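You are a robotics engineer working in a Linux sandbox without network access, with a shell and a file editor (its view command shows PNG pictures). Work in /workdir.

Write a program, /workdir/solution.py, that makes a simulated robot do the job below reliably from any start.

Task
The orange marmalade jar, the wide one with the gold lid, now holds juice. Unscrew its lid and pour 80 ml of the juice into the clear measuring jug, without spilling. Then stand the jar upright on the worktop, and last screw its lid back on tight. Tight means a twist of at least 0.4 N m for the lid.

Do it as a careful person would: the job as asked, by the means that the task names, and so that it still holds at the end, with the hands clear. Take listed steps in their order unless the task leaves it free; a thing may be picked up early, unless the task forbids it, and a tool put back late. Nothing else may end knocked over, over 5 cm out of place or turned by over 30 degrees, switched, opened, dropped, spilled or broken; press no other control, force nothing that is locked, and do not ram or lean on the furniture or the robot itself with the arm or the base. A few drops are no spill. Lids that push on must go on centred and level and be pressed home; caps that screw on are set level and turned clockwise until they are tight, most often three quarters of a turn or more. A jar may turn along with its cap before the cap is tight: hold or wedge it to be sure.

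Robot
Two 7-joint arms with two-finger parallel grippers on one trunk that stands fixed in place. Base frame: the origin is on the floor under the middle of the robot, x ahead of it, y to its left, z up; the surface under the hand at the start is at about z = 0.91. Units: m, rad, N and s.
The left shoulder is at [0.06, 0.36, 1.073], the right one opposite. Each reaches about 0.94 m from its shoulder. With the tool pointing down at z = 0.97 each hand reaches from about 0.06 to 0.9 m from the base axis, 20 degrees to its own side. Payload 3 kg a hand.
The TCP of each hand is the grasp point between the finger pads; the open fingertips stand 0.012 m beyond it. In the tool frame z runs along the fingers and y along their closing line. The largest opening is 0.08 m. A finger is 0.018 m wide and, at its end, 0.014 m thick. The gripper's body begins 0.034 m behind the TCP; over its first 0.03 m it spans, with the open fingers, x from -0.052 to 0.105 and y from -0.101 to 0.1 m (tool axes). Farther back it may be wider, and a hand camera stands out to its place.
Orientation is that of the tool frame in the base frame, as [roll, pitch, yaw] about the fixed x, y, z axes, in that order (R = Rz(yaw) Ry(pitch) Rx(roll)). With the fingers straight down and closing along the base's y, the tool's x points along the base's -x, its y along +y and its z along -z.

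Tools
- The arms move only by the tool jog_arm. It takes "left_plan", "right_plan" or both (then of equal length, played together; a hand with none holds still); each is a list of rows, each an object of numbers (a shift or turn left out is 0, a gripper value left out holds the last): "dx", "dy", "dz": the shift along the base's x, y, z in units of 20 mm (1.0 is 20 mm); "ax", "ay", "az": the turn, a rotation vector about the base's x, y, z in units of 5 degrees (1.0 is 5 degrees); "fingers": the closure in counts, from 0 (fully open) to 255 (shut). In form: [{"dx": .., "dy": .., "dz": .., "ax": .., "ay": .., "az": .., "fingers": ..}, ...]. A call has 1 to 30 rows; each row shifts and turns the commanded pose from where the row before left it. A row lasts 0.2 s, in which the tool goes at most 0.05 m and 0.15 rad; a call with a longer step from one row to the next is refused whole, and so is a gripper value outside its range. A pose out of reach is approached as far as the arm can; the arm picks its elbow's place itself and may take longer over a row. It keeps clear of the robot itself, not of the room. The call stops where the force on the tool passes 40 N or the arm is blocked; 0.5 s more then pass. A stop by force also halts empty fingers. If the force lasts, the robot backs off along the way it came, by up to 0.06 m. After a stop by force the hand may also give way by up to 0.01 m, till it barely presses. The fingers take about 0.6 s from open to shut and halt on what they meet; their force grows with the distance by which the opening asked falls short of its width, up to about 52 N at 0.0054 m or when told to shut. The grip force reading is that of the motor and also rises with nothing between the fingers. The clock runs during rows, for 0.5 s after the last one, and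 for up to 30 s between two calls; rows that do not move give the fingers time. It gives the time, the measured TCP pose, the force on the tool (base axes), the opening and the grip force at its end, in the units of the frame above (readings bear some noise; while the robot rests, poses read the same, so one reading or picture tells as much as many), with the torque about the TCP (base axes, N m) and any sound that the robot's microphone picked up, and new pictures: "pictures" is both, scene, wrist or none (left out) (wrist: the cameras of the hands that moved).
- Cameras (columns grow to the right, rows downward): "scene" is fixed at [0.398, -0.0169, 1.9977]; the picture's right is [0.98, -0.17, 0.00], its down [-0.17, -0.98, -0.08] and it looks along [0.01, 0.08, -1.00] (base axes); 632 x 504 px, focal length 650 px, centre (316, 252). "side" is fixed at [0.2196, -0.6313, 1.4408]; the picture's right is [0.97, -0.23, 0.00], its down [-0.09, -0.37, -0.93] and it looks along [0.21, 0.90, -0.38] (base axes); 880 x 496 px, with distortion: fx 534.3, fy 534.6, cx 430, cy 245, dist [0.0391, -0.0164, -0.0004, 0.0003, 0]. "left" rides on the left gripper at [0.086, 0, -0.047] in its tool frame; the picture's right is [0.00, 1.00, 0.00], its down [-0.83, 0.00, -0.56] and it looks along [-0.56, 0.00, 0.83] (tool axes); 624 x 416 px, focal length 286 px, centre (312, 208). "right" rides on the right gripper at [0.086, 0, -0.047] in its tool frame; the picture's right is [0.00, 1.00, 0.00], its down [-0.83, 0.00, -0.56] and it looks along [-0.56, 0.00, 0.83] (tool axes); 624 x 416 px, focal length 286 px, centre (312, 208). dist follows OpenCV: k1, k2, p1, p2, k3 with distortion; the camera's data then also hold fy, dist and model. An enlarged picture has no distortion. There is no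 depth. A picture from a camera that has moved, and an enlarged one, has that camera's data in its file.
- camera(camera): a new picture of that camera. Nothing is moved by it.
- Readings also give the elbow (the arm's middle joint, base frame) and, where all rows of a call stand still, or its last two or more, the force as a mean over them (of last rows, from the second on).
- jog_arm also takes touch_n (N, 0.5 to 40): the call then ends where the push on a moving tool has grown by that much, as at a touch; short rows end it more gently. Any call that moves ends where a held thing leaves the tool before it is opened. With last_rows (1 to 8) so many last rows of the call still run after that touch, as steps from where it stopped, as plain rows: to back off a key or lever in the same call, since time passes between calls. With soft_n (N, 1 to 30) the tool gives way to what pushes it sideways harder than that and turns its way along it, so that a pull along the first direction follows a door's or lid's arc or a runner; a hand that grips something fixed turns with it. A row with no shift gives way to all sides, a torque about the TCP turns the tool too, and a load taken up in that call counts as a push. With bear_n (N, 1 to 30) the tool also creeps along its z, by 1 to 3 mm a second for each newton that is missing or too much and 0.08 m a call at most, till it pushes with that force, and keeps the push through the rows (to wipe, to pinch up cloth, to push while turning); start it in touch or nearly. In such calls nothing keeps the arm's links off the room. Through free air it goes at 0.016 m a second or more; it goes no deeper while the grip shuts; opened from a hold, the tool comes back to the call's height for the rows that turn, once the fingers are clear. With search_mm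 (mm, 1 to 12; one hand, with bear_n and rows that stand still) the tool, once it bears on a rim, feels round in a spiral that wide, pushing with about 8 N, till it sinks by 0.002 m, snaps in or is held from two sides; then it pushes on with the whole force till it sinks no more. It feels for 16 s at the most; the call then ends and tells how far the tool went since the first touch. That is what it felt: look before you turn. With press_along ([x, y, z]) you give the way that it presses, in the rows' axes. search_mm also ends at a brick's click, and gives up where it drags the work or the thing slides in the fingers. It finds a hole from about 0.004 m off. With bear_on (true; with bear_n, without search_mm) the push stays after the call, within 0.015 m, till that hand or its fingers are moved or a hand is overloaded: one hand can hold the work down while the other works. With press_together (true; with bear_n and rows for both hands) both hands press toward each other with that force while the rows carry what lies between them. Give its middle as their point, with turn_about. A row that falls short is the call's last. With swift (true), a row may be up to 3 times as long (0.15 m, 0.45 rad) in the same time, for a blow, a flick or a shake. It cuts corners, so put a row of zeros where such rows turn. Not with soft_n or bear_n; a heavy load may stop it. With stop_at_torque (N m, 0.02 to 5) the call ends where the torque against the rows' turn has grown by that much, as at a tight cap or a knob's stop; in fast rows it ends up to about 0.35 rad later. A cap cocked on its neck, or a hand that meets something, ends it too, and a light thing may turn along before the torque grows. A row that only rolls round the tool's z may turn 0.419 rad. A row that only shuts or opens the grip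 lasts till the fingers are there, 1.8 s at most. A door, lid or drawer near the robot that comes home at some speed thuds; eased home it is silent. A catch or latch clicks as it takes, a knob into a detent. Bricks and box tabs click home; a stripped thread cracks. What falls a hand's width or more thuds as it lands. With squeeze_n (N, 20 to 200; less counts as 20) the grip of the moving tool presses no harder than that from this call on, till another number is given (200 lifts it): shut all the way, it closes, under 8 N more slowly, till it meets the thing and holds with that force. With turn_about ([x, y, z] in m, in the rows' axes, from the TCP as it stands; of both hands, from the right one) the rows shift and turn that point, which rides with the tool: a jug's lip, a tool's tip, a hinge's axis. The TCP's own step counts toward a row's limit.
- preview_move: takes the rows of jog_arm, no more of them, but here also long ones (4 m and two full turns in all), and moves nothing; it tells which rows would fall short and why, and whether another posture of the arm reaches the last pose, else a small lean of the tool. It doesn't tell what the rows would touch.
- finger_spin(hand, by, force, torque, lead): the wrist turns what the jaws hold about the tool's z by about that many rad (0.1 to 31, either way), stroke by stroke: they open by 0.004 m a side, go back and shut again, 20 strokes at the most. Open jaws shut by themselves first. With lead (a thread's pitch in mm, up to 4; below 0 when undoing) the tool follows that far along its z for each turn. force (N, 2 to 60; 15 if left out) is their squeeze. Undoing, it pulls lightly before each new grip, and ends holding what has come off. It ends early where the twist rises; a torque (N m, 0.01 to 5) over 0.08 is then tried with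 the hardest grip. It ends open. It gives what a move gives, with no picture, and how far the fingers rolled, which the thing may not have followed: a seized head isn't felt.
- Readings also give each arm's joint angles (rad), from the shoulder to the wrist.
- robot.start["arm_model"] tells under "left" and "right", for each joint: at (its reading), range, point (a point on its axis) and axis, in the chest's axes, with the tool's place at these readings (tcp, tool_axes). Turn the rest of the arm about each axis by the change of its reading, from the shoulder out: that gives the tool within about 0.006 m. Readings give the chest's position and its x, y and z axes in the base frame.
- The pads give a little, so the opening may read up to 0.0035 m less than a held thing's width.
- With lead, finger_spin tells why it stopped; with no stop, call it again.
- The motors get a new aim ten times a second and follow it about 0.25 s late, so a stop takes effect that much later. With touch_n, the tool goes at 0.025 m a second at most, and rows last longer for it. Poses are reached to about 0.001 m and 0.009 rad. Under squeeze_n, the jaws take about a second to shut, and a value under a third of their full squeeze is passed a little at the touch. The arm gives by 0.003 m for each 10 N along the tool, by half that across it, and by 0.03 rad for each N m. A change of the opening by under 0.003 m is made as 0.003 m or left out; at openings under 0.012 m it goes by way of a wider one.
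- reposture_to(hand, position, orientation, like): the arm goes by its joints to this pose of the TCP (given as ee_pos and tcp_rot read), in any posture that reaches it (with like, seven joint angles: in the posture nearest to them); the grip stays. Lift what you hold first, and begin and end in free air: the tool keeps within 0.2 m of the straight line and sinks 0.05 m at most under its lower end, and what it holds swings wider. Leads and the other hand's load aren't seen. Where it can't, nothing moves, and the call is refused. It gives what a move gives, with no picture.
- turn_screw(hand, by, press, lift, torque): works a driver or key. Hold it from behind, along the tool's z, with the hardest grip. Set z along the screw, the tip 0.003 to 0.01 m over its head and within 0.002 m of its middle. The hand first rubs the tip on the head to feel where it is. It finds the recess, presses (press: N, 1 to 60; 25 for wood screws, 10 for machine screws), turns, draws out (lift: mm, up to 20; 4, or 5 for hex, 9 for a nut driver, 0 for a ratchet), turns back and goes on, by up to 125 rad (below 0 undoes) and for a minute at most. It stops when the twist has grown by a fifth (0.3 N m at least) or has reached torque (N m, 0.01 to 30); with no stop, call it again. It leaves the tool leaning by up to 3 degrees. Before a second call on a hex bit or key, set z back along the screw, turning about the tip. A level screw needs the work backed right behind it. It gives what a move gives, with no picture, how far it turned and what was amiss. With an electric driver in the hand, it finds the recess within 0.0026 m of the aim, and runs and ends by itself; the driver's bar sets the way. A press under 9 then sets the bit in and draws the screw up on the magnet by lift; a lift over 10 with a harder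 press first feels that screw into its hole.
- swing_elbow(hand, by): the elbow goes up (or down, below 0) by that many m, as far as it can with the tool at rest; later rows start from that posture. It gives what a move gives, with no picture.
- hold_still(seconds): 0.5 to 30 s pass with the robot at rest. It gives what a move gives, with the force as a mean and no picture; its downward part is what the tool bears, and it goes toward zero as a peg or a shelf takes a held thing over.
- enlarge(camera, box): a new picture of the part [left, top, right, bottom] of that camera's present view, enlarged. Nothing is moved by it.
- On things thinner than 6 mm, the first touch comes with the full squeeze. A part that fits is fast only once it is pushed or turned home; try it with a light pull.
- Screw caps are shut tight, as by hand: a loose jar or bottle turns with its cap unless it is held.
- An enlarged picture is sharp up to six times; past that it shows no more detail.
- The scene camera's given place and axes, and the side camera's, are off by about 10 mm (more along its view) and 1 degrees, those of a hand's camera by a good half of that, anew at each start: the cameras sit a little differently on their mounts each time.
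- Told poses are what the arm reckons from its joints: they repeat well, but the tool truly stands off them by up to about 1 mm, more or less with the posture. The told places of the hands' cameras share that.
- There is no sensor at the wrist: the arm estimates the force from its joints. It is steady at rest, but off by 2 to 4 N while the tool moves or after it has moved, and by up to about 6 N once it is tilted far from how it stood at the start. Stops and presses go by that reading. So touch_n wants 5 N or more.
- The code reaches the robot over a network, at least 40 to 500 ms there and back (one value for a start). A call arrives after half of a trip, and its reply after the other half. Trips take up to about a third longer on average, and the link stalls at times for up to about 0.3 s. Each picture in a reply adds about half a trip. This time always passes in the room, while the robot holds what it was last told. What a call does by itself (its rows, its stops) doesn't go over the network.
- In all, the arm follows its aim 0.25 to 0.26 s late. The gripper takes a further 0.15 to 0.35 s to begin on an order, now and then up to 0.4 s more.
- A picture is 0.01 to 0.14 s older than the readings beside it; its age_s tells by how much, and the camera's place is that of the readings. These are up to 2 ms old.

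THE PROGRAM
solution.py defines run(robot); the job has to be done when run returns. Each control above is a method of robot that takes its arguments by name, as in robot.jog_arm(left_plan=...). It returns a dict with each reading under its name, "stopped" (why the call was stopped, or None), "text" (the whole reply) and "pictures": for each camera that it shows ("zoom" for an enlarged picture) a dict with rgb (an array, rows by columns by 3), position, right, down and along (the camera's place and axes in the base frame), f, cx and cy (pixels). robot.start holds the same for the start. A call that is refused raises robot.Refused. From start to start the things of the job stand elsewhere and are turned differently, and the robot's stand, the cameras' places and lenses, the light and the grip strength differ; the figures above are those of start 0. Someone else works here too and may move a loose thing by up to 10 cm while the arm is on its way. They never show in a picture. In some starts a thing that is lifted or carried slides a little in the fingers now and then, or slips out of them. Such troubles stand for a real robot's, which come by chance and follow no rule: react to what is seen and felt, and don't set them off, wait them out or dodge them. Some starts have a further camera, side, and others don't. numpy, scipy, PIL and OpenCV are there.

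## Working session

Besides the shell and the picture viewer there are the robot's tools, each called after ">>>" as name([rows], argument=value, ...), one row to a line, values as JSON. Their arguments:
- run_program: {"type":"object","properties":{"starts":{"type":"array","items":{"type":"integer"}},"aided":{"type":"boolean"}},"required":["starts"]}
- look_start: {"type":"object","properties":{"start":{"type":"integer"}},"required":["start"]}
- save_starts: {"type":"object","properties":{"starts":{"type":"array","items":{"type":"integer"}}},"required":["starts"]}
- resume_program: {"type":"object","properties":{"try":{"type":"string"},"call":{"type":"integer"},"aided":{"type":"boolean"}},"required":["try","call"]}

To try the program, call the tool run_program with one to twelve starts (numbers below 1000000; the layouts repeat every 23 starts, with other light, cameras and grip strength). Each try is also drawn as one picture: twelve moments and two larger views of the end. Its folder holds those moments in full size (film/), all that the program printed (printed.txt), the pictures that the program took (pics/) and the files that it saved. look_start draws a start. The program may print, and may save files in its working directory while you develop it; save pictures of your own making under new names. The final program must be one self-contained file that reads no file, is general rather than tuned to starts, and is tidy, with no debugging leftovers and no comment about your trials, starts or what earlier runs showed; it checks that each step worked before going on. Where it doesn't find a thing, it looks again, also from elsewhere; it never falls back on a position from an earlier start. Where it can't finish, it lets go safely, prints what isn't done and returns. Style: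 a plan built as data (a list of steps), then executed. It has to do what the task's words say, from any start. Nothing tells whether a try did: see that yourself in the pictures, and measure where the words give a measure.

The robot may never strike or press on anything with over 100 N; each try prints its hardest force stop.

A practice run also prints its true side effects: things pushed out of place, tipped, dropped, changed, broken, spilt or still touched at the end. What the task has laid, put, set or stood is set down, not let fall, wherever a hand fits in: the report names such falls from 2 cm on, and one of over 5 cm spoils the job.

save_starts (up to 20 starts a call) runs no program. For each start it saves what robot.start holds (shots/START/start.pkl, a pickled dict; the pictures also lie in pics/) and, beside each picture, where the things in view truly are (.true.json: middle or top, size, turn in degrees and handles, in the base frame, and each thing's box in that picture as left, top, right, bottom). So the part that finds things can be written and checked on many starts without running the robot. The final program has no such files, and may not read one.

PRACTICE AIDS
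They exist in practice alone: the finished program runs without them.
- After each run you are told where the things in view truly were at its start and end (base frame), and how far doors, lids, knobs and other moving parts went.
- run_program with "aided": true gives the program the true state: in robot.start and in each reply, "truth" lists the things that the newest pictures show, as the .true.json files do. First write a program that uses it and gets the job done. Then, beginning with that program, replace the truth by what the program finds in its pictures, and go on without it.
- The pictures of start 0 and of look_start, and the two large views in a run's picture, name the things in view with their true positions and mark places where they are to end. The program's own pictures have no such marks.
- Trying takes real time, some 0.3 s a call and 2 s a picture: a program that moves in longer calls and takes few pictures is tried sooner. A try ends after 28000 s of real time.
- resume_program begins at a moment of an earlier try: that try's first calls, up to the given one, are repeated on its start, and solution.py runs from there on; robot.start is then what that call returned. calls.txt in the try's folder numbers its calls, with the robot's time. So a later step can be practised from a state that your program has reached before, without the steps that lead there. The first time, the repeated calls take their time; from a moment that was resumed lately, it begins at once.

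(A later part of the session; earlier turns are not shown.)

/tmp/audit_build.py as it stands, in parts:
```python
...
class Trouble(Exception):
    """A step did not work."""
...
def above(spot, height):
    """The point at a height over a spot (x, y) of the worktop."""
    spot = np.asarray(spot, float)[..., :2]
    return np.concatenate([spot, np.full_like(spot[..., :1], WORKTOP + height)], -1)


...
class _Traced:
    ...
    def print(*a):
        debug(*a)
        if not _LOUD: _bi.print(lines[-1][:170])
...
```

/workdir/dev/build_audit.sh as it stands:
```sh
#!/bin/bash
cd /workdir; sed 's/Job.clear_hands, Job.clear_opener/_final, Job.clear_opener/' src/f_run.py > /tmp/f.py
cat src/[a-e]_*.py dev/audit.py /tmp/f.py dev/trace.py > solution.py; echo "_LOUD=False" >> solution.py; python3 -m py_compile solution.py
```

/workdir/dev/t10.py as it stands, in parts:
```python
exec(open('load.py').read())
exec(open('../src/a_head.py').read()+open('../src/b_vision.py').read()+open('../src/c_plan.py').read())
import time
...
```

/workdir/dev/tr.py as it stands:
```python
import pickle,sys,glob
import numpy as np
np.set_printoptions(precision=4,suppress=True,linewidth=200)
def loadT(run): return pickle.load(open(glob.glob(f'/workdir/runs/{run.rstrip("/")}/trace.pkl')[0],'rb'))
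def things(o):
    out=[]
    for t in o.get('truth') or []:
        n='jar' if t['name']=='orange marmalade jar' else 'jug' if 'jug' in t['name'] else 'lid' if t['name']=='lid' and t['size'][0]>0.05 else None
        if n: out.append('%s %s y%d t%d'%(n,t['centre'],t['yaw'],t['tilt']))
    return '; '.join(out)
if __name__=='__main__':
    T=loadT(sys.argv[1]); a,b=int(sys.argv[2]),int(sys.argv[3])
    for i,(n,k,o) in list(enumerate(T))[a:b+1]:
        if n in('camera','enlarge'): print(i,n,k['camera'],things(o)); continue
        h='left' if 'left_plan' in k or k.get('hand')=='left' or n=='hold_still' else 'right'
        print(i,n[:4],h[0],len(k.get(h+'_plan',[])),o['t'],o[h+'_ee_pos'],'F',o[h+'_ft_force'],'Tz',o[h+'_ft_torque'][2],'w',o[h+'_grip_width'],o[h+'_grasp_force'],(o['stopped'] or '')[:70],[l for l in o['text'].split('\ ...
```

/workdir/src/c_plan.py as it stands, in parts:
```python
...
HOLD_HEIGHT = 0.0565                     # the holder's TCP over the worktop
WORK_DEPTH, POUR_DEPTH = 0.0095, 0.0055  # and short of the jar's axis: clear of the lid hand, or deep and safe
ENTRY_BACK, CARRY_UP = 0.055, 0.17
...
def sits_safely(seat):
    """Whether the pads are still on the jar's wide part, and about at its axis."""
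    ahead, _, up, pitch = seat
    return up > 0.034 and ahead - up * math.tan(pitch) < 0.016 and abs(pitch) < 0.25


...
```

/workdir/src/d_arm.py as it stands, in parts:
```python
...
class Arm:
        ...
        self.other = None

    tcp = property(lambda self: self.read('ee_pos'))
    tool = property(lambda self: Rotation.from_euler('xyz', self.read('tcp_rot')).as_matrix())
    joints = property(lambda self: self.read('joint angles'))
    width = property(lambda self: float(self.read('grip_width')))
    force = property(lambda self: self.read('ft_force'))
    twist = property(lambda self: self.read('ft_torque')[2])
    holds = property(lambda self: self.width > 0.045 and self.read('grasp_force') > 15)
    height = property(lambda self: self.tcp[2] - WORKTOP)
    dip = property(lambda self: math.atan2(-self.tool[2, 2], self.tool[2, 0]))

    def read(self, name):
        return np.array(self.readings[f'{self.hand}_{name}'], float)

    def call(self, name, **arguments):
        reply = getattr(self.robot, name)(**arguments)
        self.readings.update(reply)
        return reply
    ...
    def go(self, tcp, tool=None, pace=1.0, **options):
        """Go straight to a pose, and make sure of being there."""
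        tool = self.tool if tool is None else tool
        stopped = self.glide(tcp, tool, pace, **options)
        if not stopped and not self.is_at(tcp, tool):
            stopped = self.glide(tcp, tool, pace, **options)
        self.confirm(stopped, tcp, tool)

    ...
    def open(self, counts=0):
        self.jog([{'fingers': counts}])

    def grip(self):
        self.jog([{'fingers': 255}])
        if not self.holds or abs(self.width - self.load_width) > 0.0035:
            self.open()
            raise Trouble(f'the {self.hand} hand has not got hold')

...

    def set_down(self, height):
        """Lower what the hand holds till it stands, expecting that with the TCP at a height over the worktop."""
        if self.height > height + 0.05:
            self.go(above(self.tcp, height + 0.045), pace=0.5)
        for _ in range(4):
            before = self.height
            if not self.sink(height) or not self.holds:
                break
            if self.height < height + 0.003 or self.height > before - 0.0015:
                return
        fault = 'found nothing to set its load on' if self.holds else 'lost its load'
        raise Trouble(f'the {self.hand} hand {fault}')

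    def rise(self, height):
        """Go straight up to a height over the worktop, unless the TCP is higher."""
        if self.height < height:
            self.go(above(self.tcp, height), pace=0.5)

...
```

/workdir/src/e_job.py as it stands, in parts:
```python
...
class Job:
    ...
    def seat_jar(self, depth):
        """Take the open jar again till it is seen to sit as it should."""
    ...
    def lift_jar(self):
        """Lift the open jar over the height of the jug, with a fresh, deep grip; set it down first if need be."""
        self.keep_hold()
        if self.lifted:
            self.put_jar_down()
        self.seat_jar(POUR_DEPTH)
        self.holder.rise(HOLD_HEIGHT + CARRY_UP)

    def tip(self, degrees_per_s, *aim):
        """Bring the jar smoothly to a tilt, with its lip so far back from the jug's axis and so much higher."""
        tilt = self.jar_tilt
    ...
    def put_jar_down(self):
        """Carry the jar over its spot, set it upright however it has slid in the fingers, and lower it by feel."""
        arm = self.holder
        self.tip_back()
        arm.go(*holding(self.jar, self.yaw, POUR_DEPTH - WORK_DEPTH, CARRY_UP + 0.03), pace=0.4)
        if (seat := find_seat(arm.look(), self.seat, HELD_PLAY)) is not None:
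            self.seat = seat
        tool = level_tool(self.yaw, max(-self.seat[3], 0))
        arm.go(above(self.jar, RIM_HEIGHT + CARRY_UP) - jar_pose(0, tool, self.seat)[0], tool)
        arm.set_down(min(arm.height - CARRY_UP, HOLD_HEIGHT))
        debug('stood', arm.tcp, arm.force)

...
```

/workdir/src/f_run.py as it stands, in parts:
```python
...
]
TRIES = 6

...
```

>>> run_program(starts=[270,266,258])

```text
start 270: the program ran to its end; ended at 234 s after 127 calls; force stops 0; side effects: jam jar tipped; spilled 125 ml or g; something was spilt; picture: runs/058_start270/film.png
truly, at the start (base frame, m): orange marmalade jar middle [0.494, 0.095, 0.961], turned -141.0 degrees; measuring jug middle [0.351, 0.343, 0.982], turned -67.0 degrees; main worktop top [0.69, 0.186, 0.91], turned 90.0 degrees; lid middle [0.494, 0.095, 1.009], turned -142.0 degrees; lid middle [0.565, -0.161, 1.004], turned 110.0 degrees; spice jar middle [0.565, -0.161, 0.96], turned 110.0 degrees; blender rotor middle [0.643, -0.046, 0.942], turned to 0.0 degrees (shut 0.0, open 360.0); blender plug middle [0.58, 0.247, 0.978], turned 0.0 degrees; salt shaker middle [0.65, -0.231, 0.954], turned 90.0 degrees
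truly, at the end (base frame, m): orange marmalade jar middle [0.424, 0.144, 0.946], turned -162.0 degrees; measuring jug middle [0.351, 0.343, 0.982], turned -67.0 degrees; main worktop top [0.69, 0.186, 0.91], turned 90.0 degrees; lid middle [0.389, -0.139, 0.917], turned 34.0 degrees; lid middle [0.565, -0.161, 1.004], turned 110.0 degrees; blender plug middle [0.58, 0.247, 0.978], turned 0.0 degrees; spice jar middle [0.565, -0.161, 0.96], turned 110.0 degrees; blender rotor middle [0.643, -0.046, 0.942], turned to 0.0 degrees (shut 0.0, open 360.0); front right burner knob middle [0.567, -0.515, 0.926], turned to 230.0 degrees (shut 0.0, open 245.0); salt shaker middle [0.65, -0.231, 0.954], turned 90.0 degrees
truly, parts that move: blender rotor turns from 0 (shut) to 360 (open) degrees: 0 at the start, 0 to 0 on the way, 0 at the end; blender button slides from 0 (shut) to 3 (open) mm: -0 at the start, -0 to -0 on the way, -0 at the end; front right burner knob turns from 0 (shut) to 245 (open) degrees: 230 at the start, 230 to 230 on the way, 230 at the end
[83] Could not pour 80 ml into the jug: the left hand did not get to [0.449 0.061 1.136] (stopped in row 11 (left hand): the held thing left the tool; the commanded pose 
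[91] Could not pour 80 ml into the jug: the jar does not stand where it was.
[99] Could not pour 80 ml into the jug: the jar does not stand where it was.
[107] Could not pour 80 ml into the jug: the jar does not stand where it was.
[115] Could not pour 80 ml into the jug: the jar does not stand where it was.
[123] Could not pour 80 ml into the jug: the jar does not stand where it was.
[123] Giving up: the jar does not stand where it was. Not done: pour 80 ml into the jug; stand the jar upright; screw the lid on tight; take the hands away

start 266: the program ran to its end; ended at 460 s after 221 calls; force stops 0; side effects: none; picture: runs/058_start266/film.png
truly, at the start (base frame, m): orange marmalade jar middle [0.274, -0.198, 0.961], turned 119.0 degrees; measuring jug middle [0.36, 0.351, 0.982], turned 85.0 degrees; main worktop top [0.69, 0.186, 0.91], turned 90.0 degrees; blender plug middle [0.58, 0.247, 0.978], turned 0.0 degrees; lid middle [0.663, -0.28, 1.004], turned 110.0 degrees; lid middle [0.274, -0.198, 1.009], turned 119.0 degrees; spice jar middle [0.663, -0.28, 0.96], turned 110.0 degrees
truly, at the end (base frame, m): orange marmalade jar middle [0.302, -0.122, 0.961], turned 129.0 degrees; measuring jug middle [0.36, 0.351, 0.982], turned 85.0 degrees; main worktop top [0.69, 0.186, 0.91], turned 90.0 degrees; blender plug middle [0.58, 0.247, 0.978], turned 0.0 degrees; lid middle [0.302, -0.122, 1.01], turned -146.0 degrees; blender rotor middle [0.643, -0.046, 0.942], turned to 0.0 degrees (shut 0.0, open 360.0)
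truly, parts that move: blender rotor turns from 0 (shut) to 360 (open) degrees: 0 at the start, 0 to 0 on the way, 0 at the end; front right burner knob turns from 0 (shut) to 245 (open) degrees: 230 at the start, 230 to 230 on the way, 230 at the end; back right burner knob turns from 0 (shut) to 245 (open) degrees: 0 at the start, 0 to 0 on the way, 0 at the end; dial turns from 0 (shut) to 355 (open) degrees: 0 at the start, 0 to 0 on the way, 0 at the end
[89] Could not pour 80 ml into the jug: the left hand did not get to [ 0.296 -0.12   1.136] (stopped in row 5 (left hand): the held thing left the tool; the commanded pos
[221] Done: 80 ml poured, and the jar is shut.

start 258: the program ran to its end; ended at 545 s after 284 calls; force stops 0; side effects: none; picture: runs/058_start258/film.png
truly, at the start (base frame, m): orange marmalade jar middle [0.477, -0.148, 0.961], turned -93.0 degrees; measuring jug middle [0.437, 0.065, 0.982], turned -39.0 degrees; main worktop top [0.69, 0.186, 0.91], turned 90.0 degrees; blender plug middle [0.58, 0.247, 0.978], turned 0.0 degrees; lid middle [0.565, -0.203, 1.004], turned 110.0 degrees; lid middle [0.477, -0.148, 1.009], turned -93.0 degrees; salt shaker middle [0.65, -0.273, 0.954], turned 90.0 degrees; spice jar middle [0.565, -0.203, 0.96], turned 110.0 degrees; blender rotor middle [0.643, -0.046, 0.942], turned to 0.0 degrees (shut 0.0, open 360.0); front right burner knob middle [0.567, -0.515, 0.926], turned to 230.0 degrees (shut 0.0, open 245.0)
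truly, at the end (base frame, m): orange marmalade jar middle [0.381, -0.229, 0.961], turned -91.0 degrees; measuring jug middle [0.437, 0.065, 0.982], turned -39.0 degrees; main worktop top [0.69, 0.186, 0.91], turned 90.0 degrees; lid middle [0.381, -0.229, 1.009], turned -108.0 degrees; blender plug middle [0.58, 0.247, 0.978], turned 0.0 degrees
truly, parts that move: blender rotor turns from 0 (shut) to 360 (open) degrees: 0 at the start, 0 to 0 on the way, 0 at the end; front right burner knob turns from 0 (shut) to 245 (open) degrees: 230 at the start, 230 to 230 on the way, 230 at the end; back right burner knob turns from 0 (shut) to 245 (open) degrees: 0 at the start, 0 to 0 on the way, 0 at the end; oven knob turns from 0 (shut) to 245 (open) degrees: 0 at the start, 0 to 0 on the way, 0 at the end
[87] Could not pour 80 ml into the jug: the rim is not to be seen where it was.
[99] Could not pour 80 ml into the jug: the left hand did not get to [ 0.39  -0.24   1.136] (stopped in row 7 (left hand): the held thing left the tool; the commanded pos
[117] Could not pour 80 ml into the jug: the left hand did not get to [ 0.39  -0.233  1.136] (stopped in row 7 (left hand): the held thing left the tool; the commanded po
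[135] Could not pour 80 ml into the jug: the left hand did not get to [ 0.39  -0.222  1.136] (stopped in row 7 (left hand): the held thing left the tool; the commanded po
[284] Done: 84 ml poured, and the jar is shut.
```

```bash
cd /workdir; sed -n '/== pour/,/== stand/p' runs/058_start258/log.txt | cut -c1-130; cd dev; python3 - <<'E'
from tr import loadT
import numpy as np
T=loadT('058_start258')
for i in list(range(78,104))+list(range(110,118))+list(range(130,136))+list(range(148,156)):
    n,k,o=T[i]
    if n=='camera': continue
    p=k.get('left_plan') or []
    print(i,n,len(p),{a:b for a,b in k.items() if 'plan' not in a},p[0] if len(p)==1 else '','t',o['t'],np.round(o['left_ee_pos'],4),'w',o['left_grip_width'],'g',o['left_grasp_force'],'F',o['left_ft_force'],(o.get('stopped') or '')[:60],o.get('sound') or '')
E
```

```text
[73] == pour 80 ml into the jug 140.5
[76] open jar [0.0095 0.     0.0457 0.0026] [ 0.0097 -0.0001  0.0455  0.0039] 0.8966
[79] seat [ 5.8186 -0.1554 45.5178 11.2739]
[82] SPOILT 0.026 0.0667
[83] pour yaw 32 2.713
[87] Could not pour 80 ml into the jug: the rim is not to be seen where it was.
[87] == pour 80 ml into the jug 165.5
[92] stood [ 0.386  -0.2395  1.0138] [ 3.2 -3.5 -0.8]
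[95] open jar [ 0.0055  0.0003 -0.0018  0.0001] [ 0.0103  0.0007 -0.0018  0.0088] 0.8793
[98] seat [ 6.8125  0.014  45.1481  4.9786]
[99] Could not pour 80 ml into the jug: the left hand did not get to [ 0.39  -0.24   1.136] (stopped in row 7 (left hand): the hel
[99] == pour 80 ml into the jug 191.1
[103] open jar [ 0.0646  0.0006 -0.0745 -0.0037] [ 0.0621  0.0064 -0.0741 -0.0003] 0.9569
[105] open jar [ 0.0645 -0.0001 -0.0146  0.0038] [ 0.0627 -0.0005 -0.0129  0.0047] 0.9138
[107] open jar [ 0.0651 -0.0001  0.0458  0.0038] [ 0.0676  0.0005  0.0461 -0.0004] 0.7069
[113] open jar [ 0.0093 -0.0004  0.0461  0.0009] [ 0.0092 -0.0002  0.046   0.002 ] 0.9052
[116] seat [ 5.4167  0.1282 45.1043  9.1797]
[117] Could not pour 80 ml into the jug: the left hand did not get to [ 0.39  -0.233  1.136] (stopped in row 7 (left hand): the he
[117] == pour 80 ml into the jug 220.1
[121] open jar [ 0.0649 -0.0001 -0.075   0.    ] [ 0.0625  0.011  -0.0757  0.0033] 0.9655
[123] open jar [ 0.0638 -0.0004 -0.0143  0.0001] [ 0.0613 -0.0004 -0.0127 -0.0001] 0.9052
[125] open jar [ 0.065  -0.0002  0.0457 -0.0003] [ 0.067   0.0001  0.0458 -0.0081] 0.7155
[131] open jar [ 0.009   0.0002  0.0452 -0.    ] [ 0.0091 -0.0003  0.045   0.0052] 0.8534
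[134] seat [ 5.592  -0.1186 45.956   6.9394]
[135] Could not pour 80 ml into the jug: the left hand did not get to [ 0.39  -0.222  1.136] (stopped in row 7 (left hand): the he
[135] == pour 80 ml into the jug 248.6
[139] open jar [ 0.0645 -0.0009 -0.0752 -0.0006] [ 0.064  -0.0007 -0.0749  0.0028] 0.9828
[141] open jar [ 0.0643  0.0001 -0.0139  0.0002] [ 0.0631 -0.0007 -0.012   0.0023] 0.9224
[143] open jar [0.0644 0.0003 0.0457 0.0002] [ 0.0673  0.0006  0.0458 -0.005 ] 0.7069
[149] open jar [0.0093 0.0002 0.0449 0.0001] [0.0093 0.     0.045  0.0047] 0.8103
[152] seat [ 5.6533 -0.1027 45.9953  6.6507]
[153] pour yaw 32 2.715
[157] seat [ 5.6607 -0.0219 45.8467  6.8915]
[157] gauge 170.5 0.05269 1 40.75
[159] jug [0.428 0.076] 0.6152 0.6152
[162] seat [ 5.7285 -0.0787 45.8227  6.392 ]
[162] gauge 169.6 0.04782 1 56.78
[162] POURED 0 full 169.6 extra 3
[164] still [0.2352 0.1297 0.1471]
[164] jug [0.428 0.074] 0.5094 0.5094
[167] aimed 74.69 74.27
[171] seat [ 5.7391 -0.0688 45.7239  1.6405]
[171] gauge 117.9 0.05958 0.9333 35.2
[171] POURED 51.62 full 169.6 extra 3
[173] still [0.1641 0.0905 0.1375]
[173] jug [0.43  0.076] 0.634 0.634
[176] aimed 78.49 78.41
[180] seat [ 5.7602 -0.0537 45.7472  2.3458]
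[180] gauge 93.19 0.06506 0.8222 25.28
[180] POURED 76.37 full 169.6 extra 2.368
[182] still [0.1869 0.0976 0.1633]
[182] jug [0.43  0.076] 0.5881 0.5881
[185] aimed 78.96 79.02
[189] seat [ 5.7573 -0.0589 45.7517  3.359 ]
[189] gauge 85.72 0.06686 0.7556 21.96
[189] POURED 83.83 full 169.6 extra 2.773
[189] == stand the jar upright 366
78 jog_arm 1 {} {'fingers': 255} t 147.7 [ 0.386  -0.2391  0.9666] w 0.0691 g 48.7 F [1.5, -4.5, 2.1]  
80 jog_arm 1 {} {'fingers': 0} t 150.3 [ 0.3859 -0.2392  0.9667] w 0.0799 g 0.0 F [1.1, -4.8, 2.5]  
81 jog_arm 2 {}  t 151.3 [ 0.3856 -0.2391  0.9924] w 0.0799 g 0.1 F [0.4, -3.8, 0.5]  
82 jog_arm 1 {} {'fingers': 255} t 153.0 [ 0.3854 -0.2393  0.993 ] w 0.0667 g 48.2 F [0.2, -4.1, 1.1]  
83 jog_arm 12 {}  t 156.0 [ 0.386  -0.2396  1.136 ] w 0.0532 g 49.3 F [2.1, -3.1, -1.3]  
84 jog_arm 28 {}  t 162.2 [0.3222 0.0092 1.1736] w 0.0532 g 48.5 F [1.4, -1.4, -2.0]  
85 jog_arm 3 {}  t 163.4 [0.3223 0.0096 1.1731] w 0.0532 g 49.2 F [0.9, -1.4, -2.2]  
86 hold_still 0 {'seconds': 1.5}  t 165.5 [0.3223 0.0096 1.1732] w 0.0532 g 48.4 F [0.8, -1.4, -2.3]  
88 jog_arm 28 {}  t 173.1 [ 0.3858 -0.2388  1.1658] w 0.0532 g 48.9 F [1.4, -4.3, 0.2]  
90 jog_arm 3 {}  t 175.6 [ 0.3862 -0.2392  1.1367] w 0.0532 g 48.8 F [1.9, -4.7, -0.1]  
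91 jog_arm 11 {}  t 178.4 [ 0.3859 -0.2394  1.0141] w 0.0532 g 49.0 F [2.0, -3.5, 7.0]  
92 jog_arm 28 {'touch_n': 6}  t 179.6 [ 0.386  -0.2395  1.0138] w 0.0532 g 49.3 F [3.2, -3.5, -0.8] stopped in row 3 (left hand): the force on the tool changed  
93 jog_arm 1 {} {'fingers': 0} t 180.7 [ 0.3859 -0.2395  1.0139] w 0.0799 g 0.0 F [3.2, -3.2, 2.5]  
94 hold_still 0 {'seconds': 0.5}  t 181.8 [ 0.3859 -0.2395  1.0138] w 0.0799 g 0.0 F [3.2, -3.2, 2.5]  
96 jog_arm 3 {'touch_n': 10}  t 185.6 [ 0.3899 -0.2401  0.9669] w 0.0799 g 0.0 F [1.6, -4.6, 3.5]  
97 jog_arm 1 {} {'fingers': 255} t 187.3 [ 0.3899 -0.2401  0.9669] w 0.0691 g 48.7 F [1.6, -4.6, 3.4]  
99 jog_arm 14 {}  t 191.1 [ 0.39   -0.2401  1.0391] w 0.0 g 37.7 F [0.6, -3.4, 0.9] stopped in row 7 (left hand): the held thing left the tool;  
100 jog_arm 1 {} {'fingers': 0} t 192.7 [ 0.39   -0.2399  1.0391] w 0.0799 g 0.1 F [0.5, -3.3, 1.1]  
101 jog_arm 9 {}  t 195.1 [ 0.3902 -0.2396  1.1372] w 0.0799 g 0.0 F [1.3, -3.7, 0.5]  
102 jog_arm 4 {}  t 196.4 [ 0.334  -0.2224  1.0867] w 0.0799 g 0.2 F [1.4, -3.8, 2.6]  
110 jog_arm 1 {} {'fingers': 255} t 210.7 [ 0.3861 -0.2323  0.9659] w 0.0691 g 48.8 F [2.4, -4.1, 2.2]  
111 jog_arm 1 {} {'fingers': 0} t 211.8 [ 0.3861 -0.2324  0.9659] w 0.0799 g 0.0 F [2.5, -3.9, 2.2]  
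112 hold_still 0 {'seconds': 0.5}  t 212.9 [ 0.3861 -0.2323  0.9659] w 0.0799 g 0.0 F [2.4, -3.9, 2.2]  
114 jog_arm 2 {'touch_n': 10}  t 215.1 [ 0.3898 -0.2335  0.967 ] w 0.0799 g 0.0 F [2.1, -3.4, 2.3]  
115 jog_arm 1 {} {'fingers': 255} t 216.6 [ 0.3899 -0.2334  0.967 ] w 0.0691 g 49.0 F [2.0, -3.4, 2.3]  
117 jog_arm 14 {}  t 220.1 [ 0.3897 -0.2338  1.0437] w 0.0591 g 0.1 F [-0.2, -3.8, 1.4] stopped in row 7 (left hand): the held thing left the tool;  
130 hold_still 0 {'seconds': 0.5}  t 241.5 [ 0.3868 -0.2211  0.9668] w 0.0797 g 0.1 F [-0.3, -3.3, 3.8]  
132 jog_arm 2 {'touch_n': 10}  t 243.7 [ 0.3898 -0.2222  0.9661] w 0.0797 g 0.0 F [1.4, -3.2, 2.9]  
133 jog_arm 1 {} {'fingers': 255} t 245.4 [ 0.3898 -0.2223  0.9661] w 0.0697 g 48.8 F [1.1, -2.8, 3.0]  
135 jog_arm 14 {}  t 248.6 [ 0.389  -0.2228  1.0345] w 0.0597 g 0.0 F [2.3, -5.8, 0.8] stopped in row 7 (left hand): the held thing left the tool;  
148 hold_still 0 {'seconds': 0.5}  t 270.6 [ 0.3863 -0.2217  0.9671] w 0.0799 g 0.0 F [1.0, -3.6, 2.3]  
150 jog_arm 2 {'touch_n': 10}  t 272.9 [ 0.3895 -0.2229  0.9659] w 0.0799 g 0.1 F [1.0, -2.0, 2.3]  
151 jog_arm 1 {} {'fingers': 255} t 274.6 [ 0.3895 -0.2229  0.966 ] w 0.0691 g 49.1 F [0.9, -2.1, 2.3]  
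153 jog_arm 14 {}  t 279.6 [ 0.3894 -0.2229  1.1366] w 0.0691 g 49.1 F [2.1, -4.3, -4.0]  
154 jog_arm 28 {}  t 285.8 [0.3226 0.0089 1.1735] w 0.0691 g 48.9 F [0.8, -3.8, -3.3]  
155 jog_arm 3 {}  t 287.0 [0.3219 0.0091 1.1725] w 0.0691 g 49.1 F [1.3, -3.1, -2.7]  
```

```bash
cd /workdir; python3 - <<'E'
def sub(f,a,b):
    s=open(f).read(); assert s.count(a)==1,(f,a,s.count(a)); open(f,'w').write(s.replace(a,b))
sub('src/d_arm.py',"""self.read('grasp_force') > 15)
""","""self.read('grasp_force') > 15)
    holds_well = property(lambda self: self.holds and abs(self.width - self.load_width) < 0.0035)
""")
sub('src/d_arm.py',"if not self.holds or abs(self.width - self.load_width) > 0.0035:","if not self.holds_well:")
sub('src/d_arm.py',"""        if self.height > height + 0.05:
            self.go(above(self.tcp, height + 0.045), pace=0.5)""","""        if self.height > height + margin + 0.005:
            self.go(above(self.tcp, height + margin), pace=0.5)""")
sub('src/d_arm.py','''    def set_down(self, height):
        """Lower what the hand holds till it stands, expecting that with the TCP at a height over the worktop."""''','''    def set_down(self, height, margin=0.025):
        """Lower what the hand holds till it stands, expecting that with the TCP at a height or a margin over it."""''')
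sub('src/e_job.py',"arm.set_down(min(arm.height - CARRY_UP, HOLD_HEIGHT))","arm.set_down(min(arm.height - CARRY_UP, HOLD_HEIGHT), margin=0.055)")
sub('src/c_plan.py',"up > 0.034 and ahead - up * math.tan(pitch) < 0.016 and abs(pitch) < 0.25","up > 0.03 and ahead - up * math.tan(pitch) < 0.02 and abs(pitch) < 0.3")
sub('src/e_job.py',"""        self.seat_jar(POUR_DEPTH)
        self.holder.rise(HOLD_HEIGHT + CARRY_UP)
""","""        self.seat_jar(POUR_DEPTH)
        self.holder.rise(HOLD_HEIGHT + CARRY_UP)
        if not self.holder.holds_well:
            raise Trouble('the jar has slid too far in the fingers')
""")
sub('src/f_run.py',"TRIES = 6","TRIES = 8")
E
sed -n '/def sink/,/def rise/p' src/d_arm.py; bash dev/build_audit.sh
```

```text
    def sink(self, height):
        """Creep down till the hand touches, which is expected with the TCP at a height. Returns whether it did."""
        z, steps = self.height, []
        while z > height - 0.008:
            steps.append(0.003 if z > height + 0.007 else 0.001)
            z -= steps[-1]
        return bool(self.jog([{'dz': -step / 0.02} for step in steps], touch_n=6))

    def set_down(self, height, margin=0.025):
        """Lower what the hand holds till it stands, expecting that with the TCP at a height or a margin over it."""
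        if self.height > height + margin + 0.005:
            self.go(above(self.tcp, height + margin), pace=0.5)
        for _ in range(4):
            before = self.height
            if not self.sink(height) or not self.holds:
                break
            if self.height < height + 0.003 or self.height > before - 0.0015:
                return
        fault = 'found nothing to set its load on' if self.holds else 'lost its load'
        raise Trouble(f'the {self.hand} hand {fault}')

    def rise(self, height):
```

>>> run_program(starts=[272,273,274,275,276,277,278,279,280,281,282,283])

```text
start 272: the program ran to its end; ended at 435 s after 202 calls; force stops 0; side effects: none; picture: runs/059_start272/film.png
truly, at the start (base frame, m): orange marmalade jar middle [0.278, -0.133, 0.961], turned 68.0 degrees; measuring jug middle [0.393, 0.102, 0.982], turned -137.0 degrees; main worktop top [0.69, -0.014, 0.91], turned 90.0 degrees; lid middle [0.278, -0.133, 1.009], turned 68.0 degrees; lid middle [0.496, -0.48, 1.004], turned 110.0 degrees; blender plug middle [0.58, 0.047, 0.978], turned 0.0 degrees
truly, at the end (base frame, m): orange marmalade jar middle [0.3, -0.125, 0.961], turned 70.0 degrees; measuring jug middle [0.393, 0.102, 0.982], turned -137.0 degrees; main worktop top [0.69, -0.014, 0.91], turned 90.0 degrees; lid middle [0.3, -0.125, 1.009], turned 156.0 degrees; blender plug middle [0.58, 0.047, 0.978], turned 0.0 degrees
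truly, parts that move: dial turns from 0 (shut) to 355 (open) degrees: 0 at the start, 0 to 0 on the way, 0 at the end; blender rotor turns from 0 (shut) to 360 (open) degrees: 0 at the start, 0 to 0 on the way, 0 at the end
[202] Done: 78 ml poured, and the jar is shut.

start 273: the program ran to its end; ended at 392 s after 196 calls; force stops 0; side effects: none; picture: runs/059_start273/film.png
truly, at the start (base frame, m): orange marmalade jar middle [0.28, 0.031, 0.961], turned -65.0 degrees; measuring jug middle [0.403, 0.379, 0.982], turned 15.0 degrees; main worktop top [0.69, 0.186, 0.91], turned 90.0 degrees; blender plug middle [0.58, 0.247, 0.978], turned 0.0 degrees; lid middle [0.565, -0.243, 1.004], turned 110.0 degrees; lid middle [0.28, 0.031, 1.009], turned -65.0 degrees; blender rotor middle [0.643, -0.046, 0.942], turned to 0.0 degrees (shut 0.0, open 360.0); spice jar middle [0.565, -0.243, 0.96], turned 110.0 degrees
truly, at the end (base frame, m): orange marmalade jar middle [0.3, 0.001, 0.961], turned -65.0 degrees; measuring jug middle [0.403, 0.379, 0.982], turned 15.0 degrees; main worktop top [0.69, 0.186, 0.91], turned 90.0 degrees; lid middle [0.3, 0.001, 1.01], turned 26.0 degrees; blender plug middle [0.58, 0.247, 0.978], turned 0.0 degrees
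truly, parts that move: blender rotor turns from 0 (shut) to 360 (open) degrees: 0 at the start, 0 to 0 on the way, 0 at the end; front right burner knob turns from 0 (shut) to 245 (open) degrees: 230 at the start, 230 to 230 on the way, 230 at the end; back right burner knob turns from 0 (shut) to 245 (open) degrees: 0 at the start, 0 to 0 on the way, 0 at the end; dial turns from 0 (shut) to 355 (open) degrees: 0 at the start, 0 to 0 on the way, 0 at the end
[196] Done: 84 ml poured, and the jar is shut.

start 274: the program ran to its end; ended at 423 s after 203 calls; force stops 0; side effects: none; picture: runs/059_start274/film.png
truly, at the start (base frame, m): orange marmalade jar middle [0.282, -0.005, 0.961], turned 108.0 degrees; measuring jug middle [0.52, -0.053, 0.982], turned 97.0 degrees; main worktop top [0.69, 0.136, 0.91], turned 90.0 degrees; lid middle [0.633, -0.33, 1.004], turned 110.0 degrees; blender plug middle [0.58, 0.197, 0.978], turned 0.0 degrees; spice jar middle [0.633, -0.33, 0.96], turned 110.0 degrees; lid middle [0.282, -0.005, 1.009], turned 108.0 degrees
truly, at the end (base frame, m): orange marmalade jar middle [0.301, 0.0, 0.961], turned 101.0 degrees; measuring jug middle [0.52, -0.053, 0.982], turned 97.0 degrees; main worktop top [0.69, 0.136, 0.91], turned 90.0 degrees; lid middle [0.633, -0.33, 1.004], turned 110.0 degrees; spice jar middle [0.633, -0.33, 0.96], turned 110.0 degrees; lid middle [0.301, 0.0, 1.009], turned 175.0 degrees; blender rotor middle [0.643, -0.096, 0.942], turned to 0.0 degrees (shut 0.0, open 360.0); salt shaker middle [0.718, -0.4, 0.954], turned 90.0 degrees; front right burner knob middle [0.567, -0.565, 0.926], turned to 230.0 degrees (shut 0.0, open 245.0)
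truly, parts that move: blender rotor turns from 0 (shut) to 360 (open) degrees: 0 at the start, 0 to 0 on the way, 0 at the end; front right burner knob turns from 0 (shut) to 245 (open) degrees: 230 at the start, 230 to 230 on the way, 230 at the end
[74] Could not unscrew the lid: the right hand did not get to [ 0.453 -0.26   0.952] (stopped in row 12 (right hand): the held thing left the tool; the commanded pose is 
[203] Done: 79 ml poured, and the jar is shut.

start 275: the program ran to its end; ended at 376 s after 194 calls; force stops 0; side effects: none; picture: runs/059_start275/film.png
truly, at the start (base frame, m): orange marmalade jar middle [0.445, -0.192, 0.961], turned -127.0 degrees; measuring jug middle [0.368, 0.044, 0.982], turned 160.0 degrees; main worktop top [0.69, 0.136, 0.91], turned 90.0 degrees; blender plug middle [0.58, 0.197, 0.978], turned 0.0 degrees; lid middle [0.518, -0.33, 1.004], turned 110.0 degrees; lid middle [0.445, -0.192, 1.009], turned -127.0 degrees; spice jar middle [0.518, -0.33, 0.96], turned 110.0 degrees; salt shaker middle [0.603, -0.4, 0.954], turned 90.0 degrees
truly, at the end (base frame, m): orange marmalade jar middle [0.36, -0.241, 0.961], turned -127.0 degrees; measuring jug middle [0.368, 0.044, 0.982], turned 160.0 degrees; main worktop top [0.69, 0.136, 0.91], turned 90.0 degrees; lid middle [0.36, -0.241, 1.01], turned -31.0 degrees; blender plug middle [0.58, 0.197, 0.978], turned 0.0 degrees
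truly, parts that move: blender rotor turns from 0 (shut) to 360 (open) degrees: 0 at the start, 0 to 0 on the way, 0 at the end; front right burner knob turns from 0 (shut) to 245 (open) degrees: 230 at the start, 230 to 230 on the way, 230 at the end; back right burner knob turns from 0 (shut) to 245 (open) degrees: 0 at the start, 0 to 0 on the way, 0 at the end
[194] Done: 81 ml poured, and the jar is shut.

start 276: the program ran to its end; ended at 379 s after 184 calls; force stops 0; side effects: none; picture: runs/059_start276/film.png
truly, at the start (base frame, m): orange marmalade jar middle [0.412, -0.117, 0.961], turned -28.0 degrees; measuring jug middle [0.439, 0.302, 0.982], turned 135.0 degrees; main worktop top [0.74, 0.236, 0.91], turned 90.0 degrees; lid middle [0.412, -0.117, 1.009], turned -28.0 degrees; blender plug middle [0.63, 0.297, 0.978], turned 0.0 degrees; lid middle [0.615, -0.098, 1.004], turned 110.0 degrees
truly, at the end (base frame, m): orange marmalade jar middle [0.412, -0.116, 0.961], turned -26.0 degrees; measuring jug middle [0.439, 0.302, 0.982], turned 135.0 degrees; main worktop top [0.74, 0.236, 0.91], turned 90.0 degrees; lid middle [0.412, -0.116, 1.01], turned 68.0 degrees; blender plug middle [0.63, 0.297, 0.978], turned 0.0 degrees; lid middle [0.615, -0.098, 1.004], turned 110.0 degrees; spice jar middle [0.615, -0.098, 0.96], turned 110.0 degrees; blender rotor middle [0.693, 0.004, 0.942], turned to 0.0 degrees (shut 0.0, open 360.0)
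truly, parts that move: front right burner knob turns from 0 (shut) to 245 (open) degrees: 230 at the start, 230 to 230 on the way, 230 at the end; blender rotor turns from 0 (shut) to 360 (open) degrees: 0 at the start, 0 to 0 on the way, 0 at the end; back right burner knob turns from 0 (shut) to 245 (open) degrees: 0 at the start, 0 to 0 on the way, 0 at the end
[184] Done: 82 ml poured, and the jar is shut.

start 277: the program ran to its end; ended at 458 s after 219 calls; force stops 0; side effects: none; picture: runs/059_start277/film.png
truly, at the start (base frame, m): orange marmalade jar middle [0.511, 0.06, 0.961], turned -52.0 degrees; measuring jug middle [0.346, 0.383, 0.982], turned -62.0 degrees; main worktop top [0.69, 0.236, 0.91], turned 90.0 degrees; lid middle [0.511, 0.06, 1.009], turned -52.0 degrees; lid middle [0.565, -0.089, 1.004], turned 110.0 degrees; blender plug middle [0.58, 0.297, 0.978], turned 0.0 degrees
truly, at the end (base frame, m): orange marmalade jar middle [0.448, 0.033, 0.961], turned -48.0 degrees; measuring jug middle [0.346, 0.383, 0.982], turned -62.0 degrees; main worktop top [0.69, 0.236, 0.91], turned 90.0 degrees; lid middle [0.448, 0.033, 1.009], turned -42.0 degrees; blender plug middle [0.58, 0.297, 0.978], turned 0.0 degrees; lid middle [0.565, -0.089, 1.004], turned 110.0 degrees; blender rotor middle [0.643, 0.004, 0.942], turned to 0.0 degrees (shut 0.0, open 360.0); spice jar middle [0.565, -0.089, 0.96], turned 110.0 degrees
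truly, parts that move: blender rotor turns from 0 (shut) to 360 (open) degrees: 0 at the start, 0 to 0 on the way, 0 at the end; blender button slides from 0 (shut) to 3 (open) mm: -0 at the start, -0 to -0 on the way, -0 at the end; front right burner knob turns from 0 (shut) to 245 (open) degrees: 230 at the start, 230 to 230 on the way, 230 at the end; back right burner knob turns from 0 (shut) to 245 (open) degrees: 0 at the start, 0 to 0 on the way, 0 at the end; dial turns from 0 (shut) to 355 (open) degrees: 0 at the start, 0 to 0 on the way, 0 at the end
[132] Could not screw the lid on tight: the right hand did not get to [ 0.422 -0.171  1.1  ] (stopped in row 12 (right hand): the held thing left the tool; the commanded 
[219] Done: 78 ml poured, and the jar is shut.

start 278: the program ran to its end; ended at 447 s after 198 calls; force stops 0; side effects: none; picture: runs/059_start278/film.png
truly, at the start (base frame, m): orange marmalade jar middle [0.29, 0.24, 0.961], turned 48.0 degrees; measuring jug middle [0.427, 0.424, 0.982], turned 83.0 degrees; main worktop top [0.69, 0.186, 0.91], turned 90.0 degrees; lid middle [0.29, 0.24, 1.009], turned 48.0 degrees; blender plug middle [0.58, 0.247, 0.978], turned 0.0 degrees; lid middle [0.565, -0.161, 1.004], turned 110.0 degrees; spice jar middle [0.565, -0.161, 0.96], turned 110.0 degrees; blender rotor middle [0.643, -0.046, 0.942], turned to 0.0 degrees (shut 0.0, open 360.0)
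truly, at the end (base frame, m): orange marmalade jar middle [0.3, 0.025, 0.961], turned 49.0 degrees; measuring jug middle [0.427, 0.424, 0.982], turned 83.0 degrees; main worktop top [0.69, 0.186, 0.91], turned 90.0 degrees; lid middle [0.3, 0.025, 1.009], turned 48.0 degrees; blender plug middle [0.58, 0.247, 0.978], turned 0.0 degrees
truly, parts that move: blender rotor turns from 0 (shut) to 360 (open) degrees: 0 at the start, 0 to 0 on the way, 0 at the end; front right burner knob turns from 0 (shut) to 245 (open) degrees: 230 at the start, 230 to 230 on the way, 230 at the end; dial turns from 0 (shut) to 355 (open) degrees: 0 at the start, 0 to 0 on the way, 0 at the end
[198] Done: 81 ml poured, and the jar is shut.

start 279: the program ran to its end; ended at 385 s after 189 calls; force stops 0; side effects: none; picture: runs/059_start279/film.png
truly, at the start (base frame, m): orange marmalade jar middle [0.469, -0.037, 0.961], turned 37.0 degrees; measuring jug middle [0.354, 0.324, 0.982], turned -29.0 degrees; main worktop top [0.69, 0.186, 0.91], turned 90.0 degrees; lid middle [0.469, -0.037, 1.009], turned 36.0 degrees; lid middle [0.565, -0.189, 1.004], turned 110.0 degrees; blender plug middle [0.58, 0.247, 0.978], turned 0.0 degrees; spice jar middle [0.565, -0.189, 0.96], turned 110.0 degrees; blender rotor middle [0.643, -0.046, 0.942], turned to 0.0 degrees (shut 0.0, open 360.0)
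truly, at the end (base frame, m): orange marmalade jar middle [0.47, -0.037, 0.961], turned 38.0 degrees; measuring jug middle [0.354, 0.324, 0.982], turned -29.0 degrees; main worktop top [0.69, 0.186, 0.91], turned 90.0 degrees; blender plug middle [0.58, 0.247, 0.978], turned 0.0 degrees; lid middle [0.47, -0.037, 1.009], turned 122.0 degrees; blender rotor middle [0.643, -0.046, 0.942], turned to 0.0 degrees (shut 0.0, open 360.0); lid middle [0.565, -0.189, 1.004], turned 110.0 degrees
truly, parts that move: blender rotor turns from 0 (shut) to 360 (open) degrees: 0 at the start, 0 to 0 on the way, 0 at the end; front right burner knob turns from 0 (shut) to 245 (open) degrees: 230 at the start, 230 to 230 on the way, 230 at the end; dial turns from 0 (shut) to 355 (open) degrees: 0 at the start, 0 to 0 on the way, 0 at the end
[189] Done: 81 ml poured, and the jar is shut.

start 280: the program ran to its end; ended at 413 s after 208 calls; force stops 0; side effects: none; picture: runs/059_start280/film.png
truly, at the start (base frame, m): orange marmalade jar middle [0.564, -0.121, 0.961], turned 23.0 degrees; measuring jug middle [0.43, 0.148, 0.982], turned -40.0 degrees; main worktop top [0.69, 0.236, 0.91], turned 90.0 degrees; lid middle [0.564, -0.121, 1.009], turned 23.0 degrees; blender plug middle [0.58, 0.297, 0.978], turned 0.0 degrees; lid middle [0.677, -0.23, 1.004], turned 110.0 degrees; spice jar middle [0.677, -0.23, 0.96], turned 110.0 degrees
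truly, at the end (base frame, m): orange marmalade jar middle [0.447, -0.2, 0.961], turned 12.0 degrees; measuring jug middle [0.43, 0.148, 0.982], turned -40.0 degrees; main worktop top [0.69, 0.236, 0.91], turned 90.0 degrees; blender plug middle [0.58, 0.297, 0.978], turned 0.0 degrees; lid middle [0.447, -0.2, 1.009], turned 109.0 degrees
truly, parts that move: blender rotor turns from 0 (shut) to 360 (open) degrees: 0 at the start, 0 to 0 on the way, 0 at the end; front right burner knob turns from 0 (shut) to 245 (open) degrees: 230 at the start, 230 to 230 on the way, 230 at the end; blender button slides from 0 (shut) to 3 (open) mm: -0 at the start, -0 to -0 on the way, -0 at the end; back right burner knob turns from 0 (shut) to 245 (open) degrees: 0 at the start, 0 to 0 on the way, 0 at the end
[208] Done: 82 ml poured, and the jar is shut.

start 281: the program ran to its end; ended at 396 s after 207 calls; force stops 0; side effects: none; picture: runs/059_start281/film.png
truly, at the start (base frame, m): orange marmalade jar middle [0.477, -0.148, 0.961], turned -93.0 degrees; measuring jug middle [0.437, 0.065, 0.982], turned -39.0 degrees; main worktop top [0.69, 0.186, 0.91], turned 90.0 degrees; blender plug middle [0.58, 0.247, 0.978], turned 0.0 degrees; lid middle [0.477, -0.148, 1.009], turned -93.0 degrees; lid middle [0.565, -0.203, 1.004], turned 110.0 degrees; spice jar middle [0.565, -0.203, 0.96], turned 110.0 degrees
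truly, at the end (base frame, m): orange marmalade jar middle [0.391, -0.181, 0.961], turned -84.0 degrees; measuring jug middle [0.437, 0.065, 0.982], turned -39.0 degrees; main worktop top [0.69, 0.186, 0.91], turned 90.0 degrees; lid middle [0.391, -0.181, 1.01], turned -102.0 degrees; blender plug middle [0.58, 0.247, 0.978], turned 0.0 degrees
truly, parts that move: blender rotor turns from 0 (shut) to 360 (open) degrees: 0 at the start, 0 to 0 on the way, 0 at the end; front right burner knob turns from 0 (shut) to 245 (open) degrees: 230 at the start, 230 to 230 on the way, 230 at the end; back right burner knob turns from 0 (shut) to 245 (open) degrees: 0 at the start, 0 to 0 on the way, 0 at the end
[207] Done: 81 ml poured, and the jar is shut.

start 282: the program ran to its end; ended at 403 s after 199 calls; force stops 0; side effects: none; picture: runs/059_start282/film.png
truly, at the start (base frame, m): orange marmalade jar middle [0.419, 0.163, 0.961], turned 139.0 degrees; measuring jug middle [0.343, 0.385, 0.982], turned -78.0 degrees; main worktop top [0.69, 0.236, 0.91], turned 90.0 degrees; lid middle [0.419, 0.163, 1.009], turned 139.0 degrees
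truly, at the end (base frame, m): orange marmalade jar middle [0.389, 0.028, 0.961], turned 140.0 degrees; measuring jug middle [0.343, 0.385, 0.982], turned -78.0 degrees; main worktop top [0.69, 0.236, 0.91], turned 90.0 degrees; lid middle [0.389, 0.028, 1.009], turned 140.0 degrees; blender plug middle [0.58, 0.297, 0.978], turned 0.0 degrees
truly, parts that move: blender rotor turns from 0 (shut) to 360 (open) degrees: 0 at the start, 0 to 0 on the way, 0 at the end; dial turns from 0 (shut) to 355 (open) degrees: 0 at the start, 0 to 0 on the way, 0 at the end; front right burner knob turns from 0 (shut) to 245 (open) degrees: 230 at the start, 230 to 230 on the way, 230 at the end; back right burner knob turns from 0 (shut) to 245 (open) degrees: 0 at the start, 0 to 0 on the way, 0 at the end
[199] Done: 83 ml poured, and the jar is shut.

start 283: the program ran to its end; ended at 402 s after 199 calls; force stops 0; side effects: none; picture: runs/059_start283/film.png
truly, at the start (base frame, m): orange marmalade jar middle [0.658, -0.111, 0.961], turned 74.0 degrees; measuring jug middle [0.41, 0.117, 0.982], turned -140.0 degrees; main worktop top [0.79, 0.086, 0.91], turned 90.0 degrees; lid middle [0.658, -0.111, 1.009], turned 74.0 degrees; lid middle [0.665, -0.215, 1.004], turned 110.0 degrees; spice jar middle [0.665, -0.215, 0.96], turned 110.0 degrees
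truly, at the end (base frame, m): orange marmalade jar middle [0.512, -0.119, 0.961], turned 72.0 degrees; measuring jug middle [0.41, 0.117, 0.982], turned -140.0 degrees; main worktop top [0.79, 0.086, 0.91], turned 90.0 degrees; lid middle [0.512, -0.119, 1.009], turned 157.0 degrees
truly, parts that move: blender rotor turns from 0 (shut) to 360 (open) degrees: 0 at the start, 0 to 0 on the way, 0 at the end; blender button slides from 0 (shut) to 3 (open) mm: -0 at the start, -0 to -0 on the way, -0 at the end
[199] Done: 80 ml poured, and the jar is shut.
```

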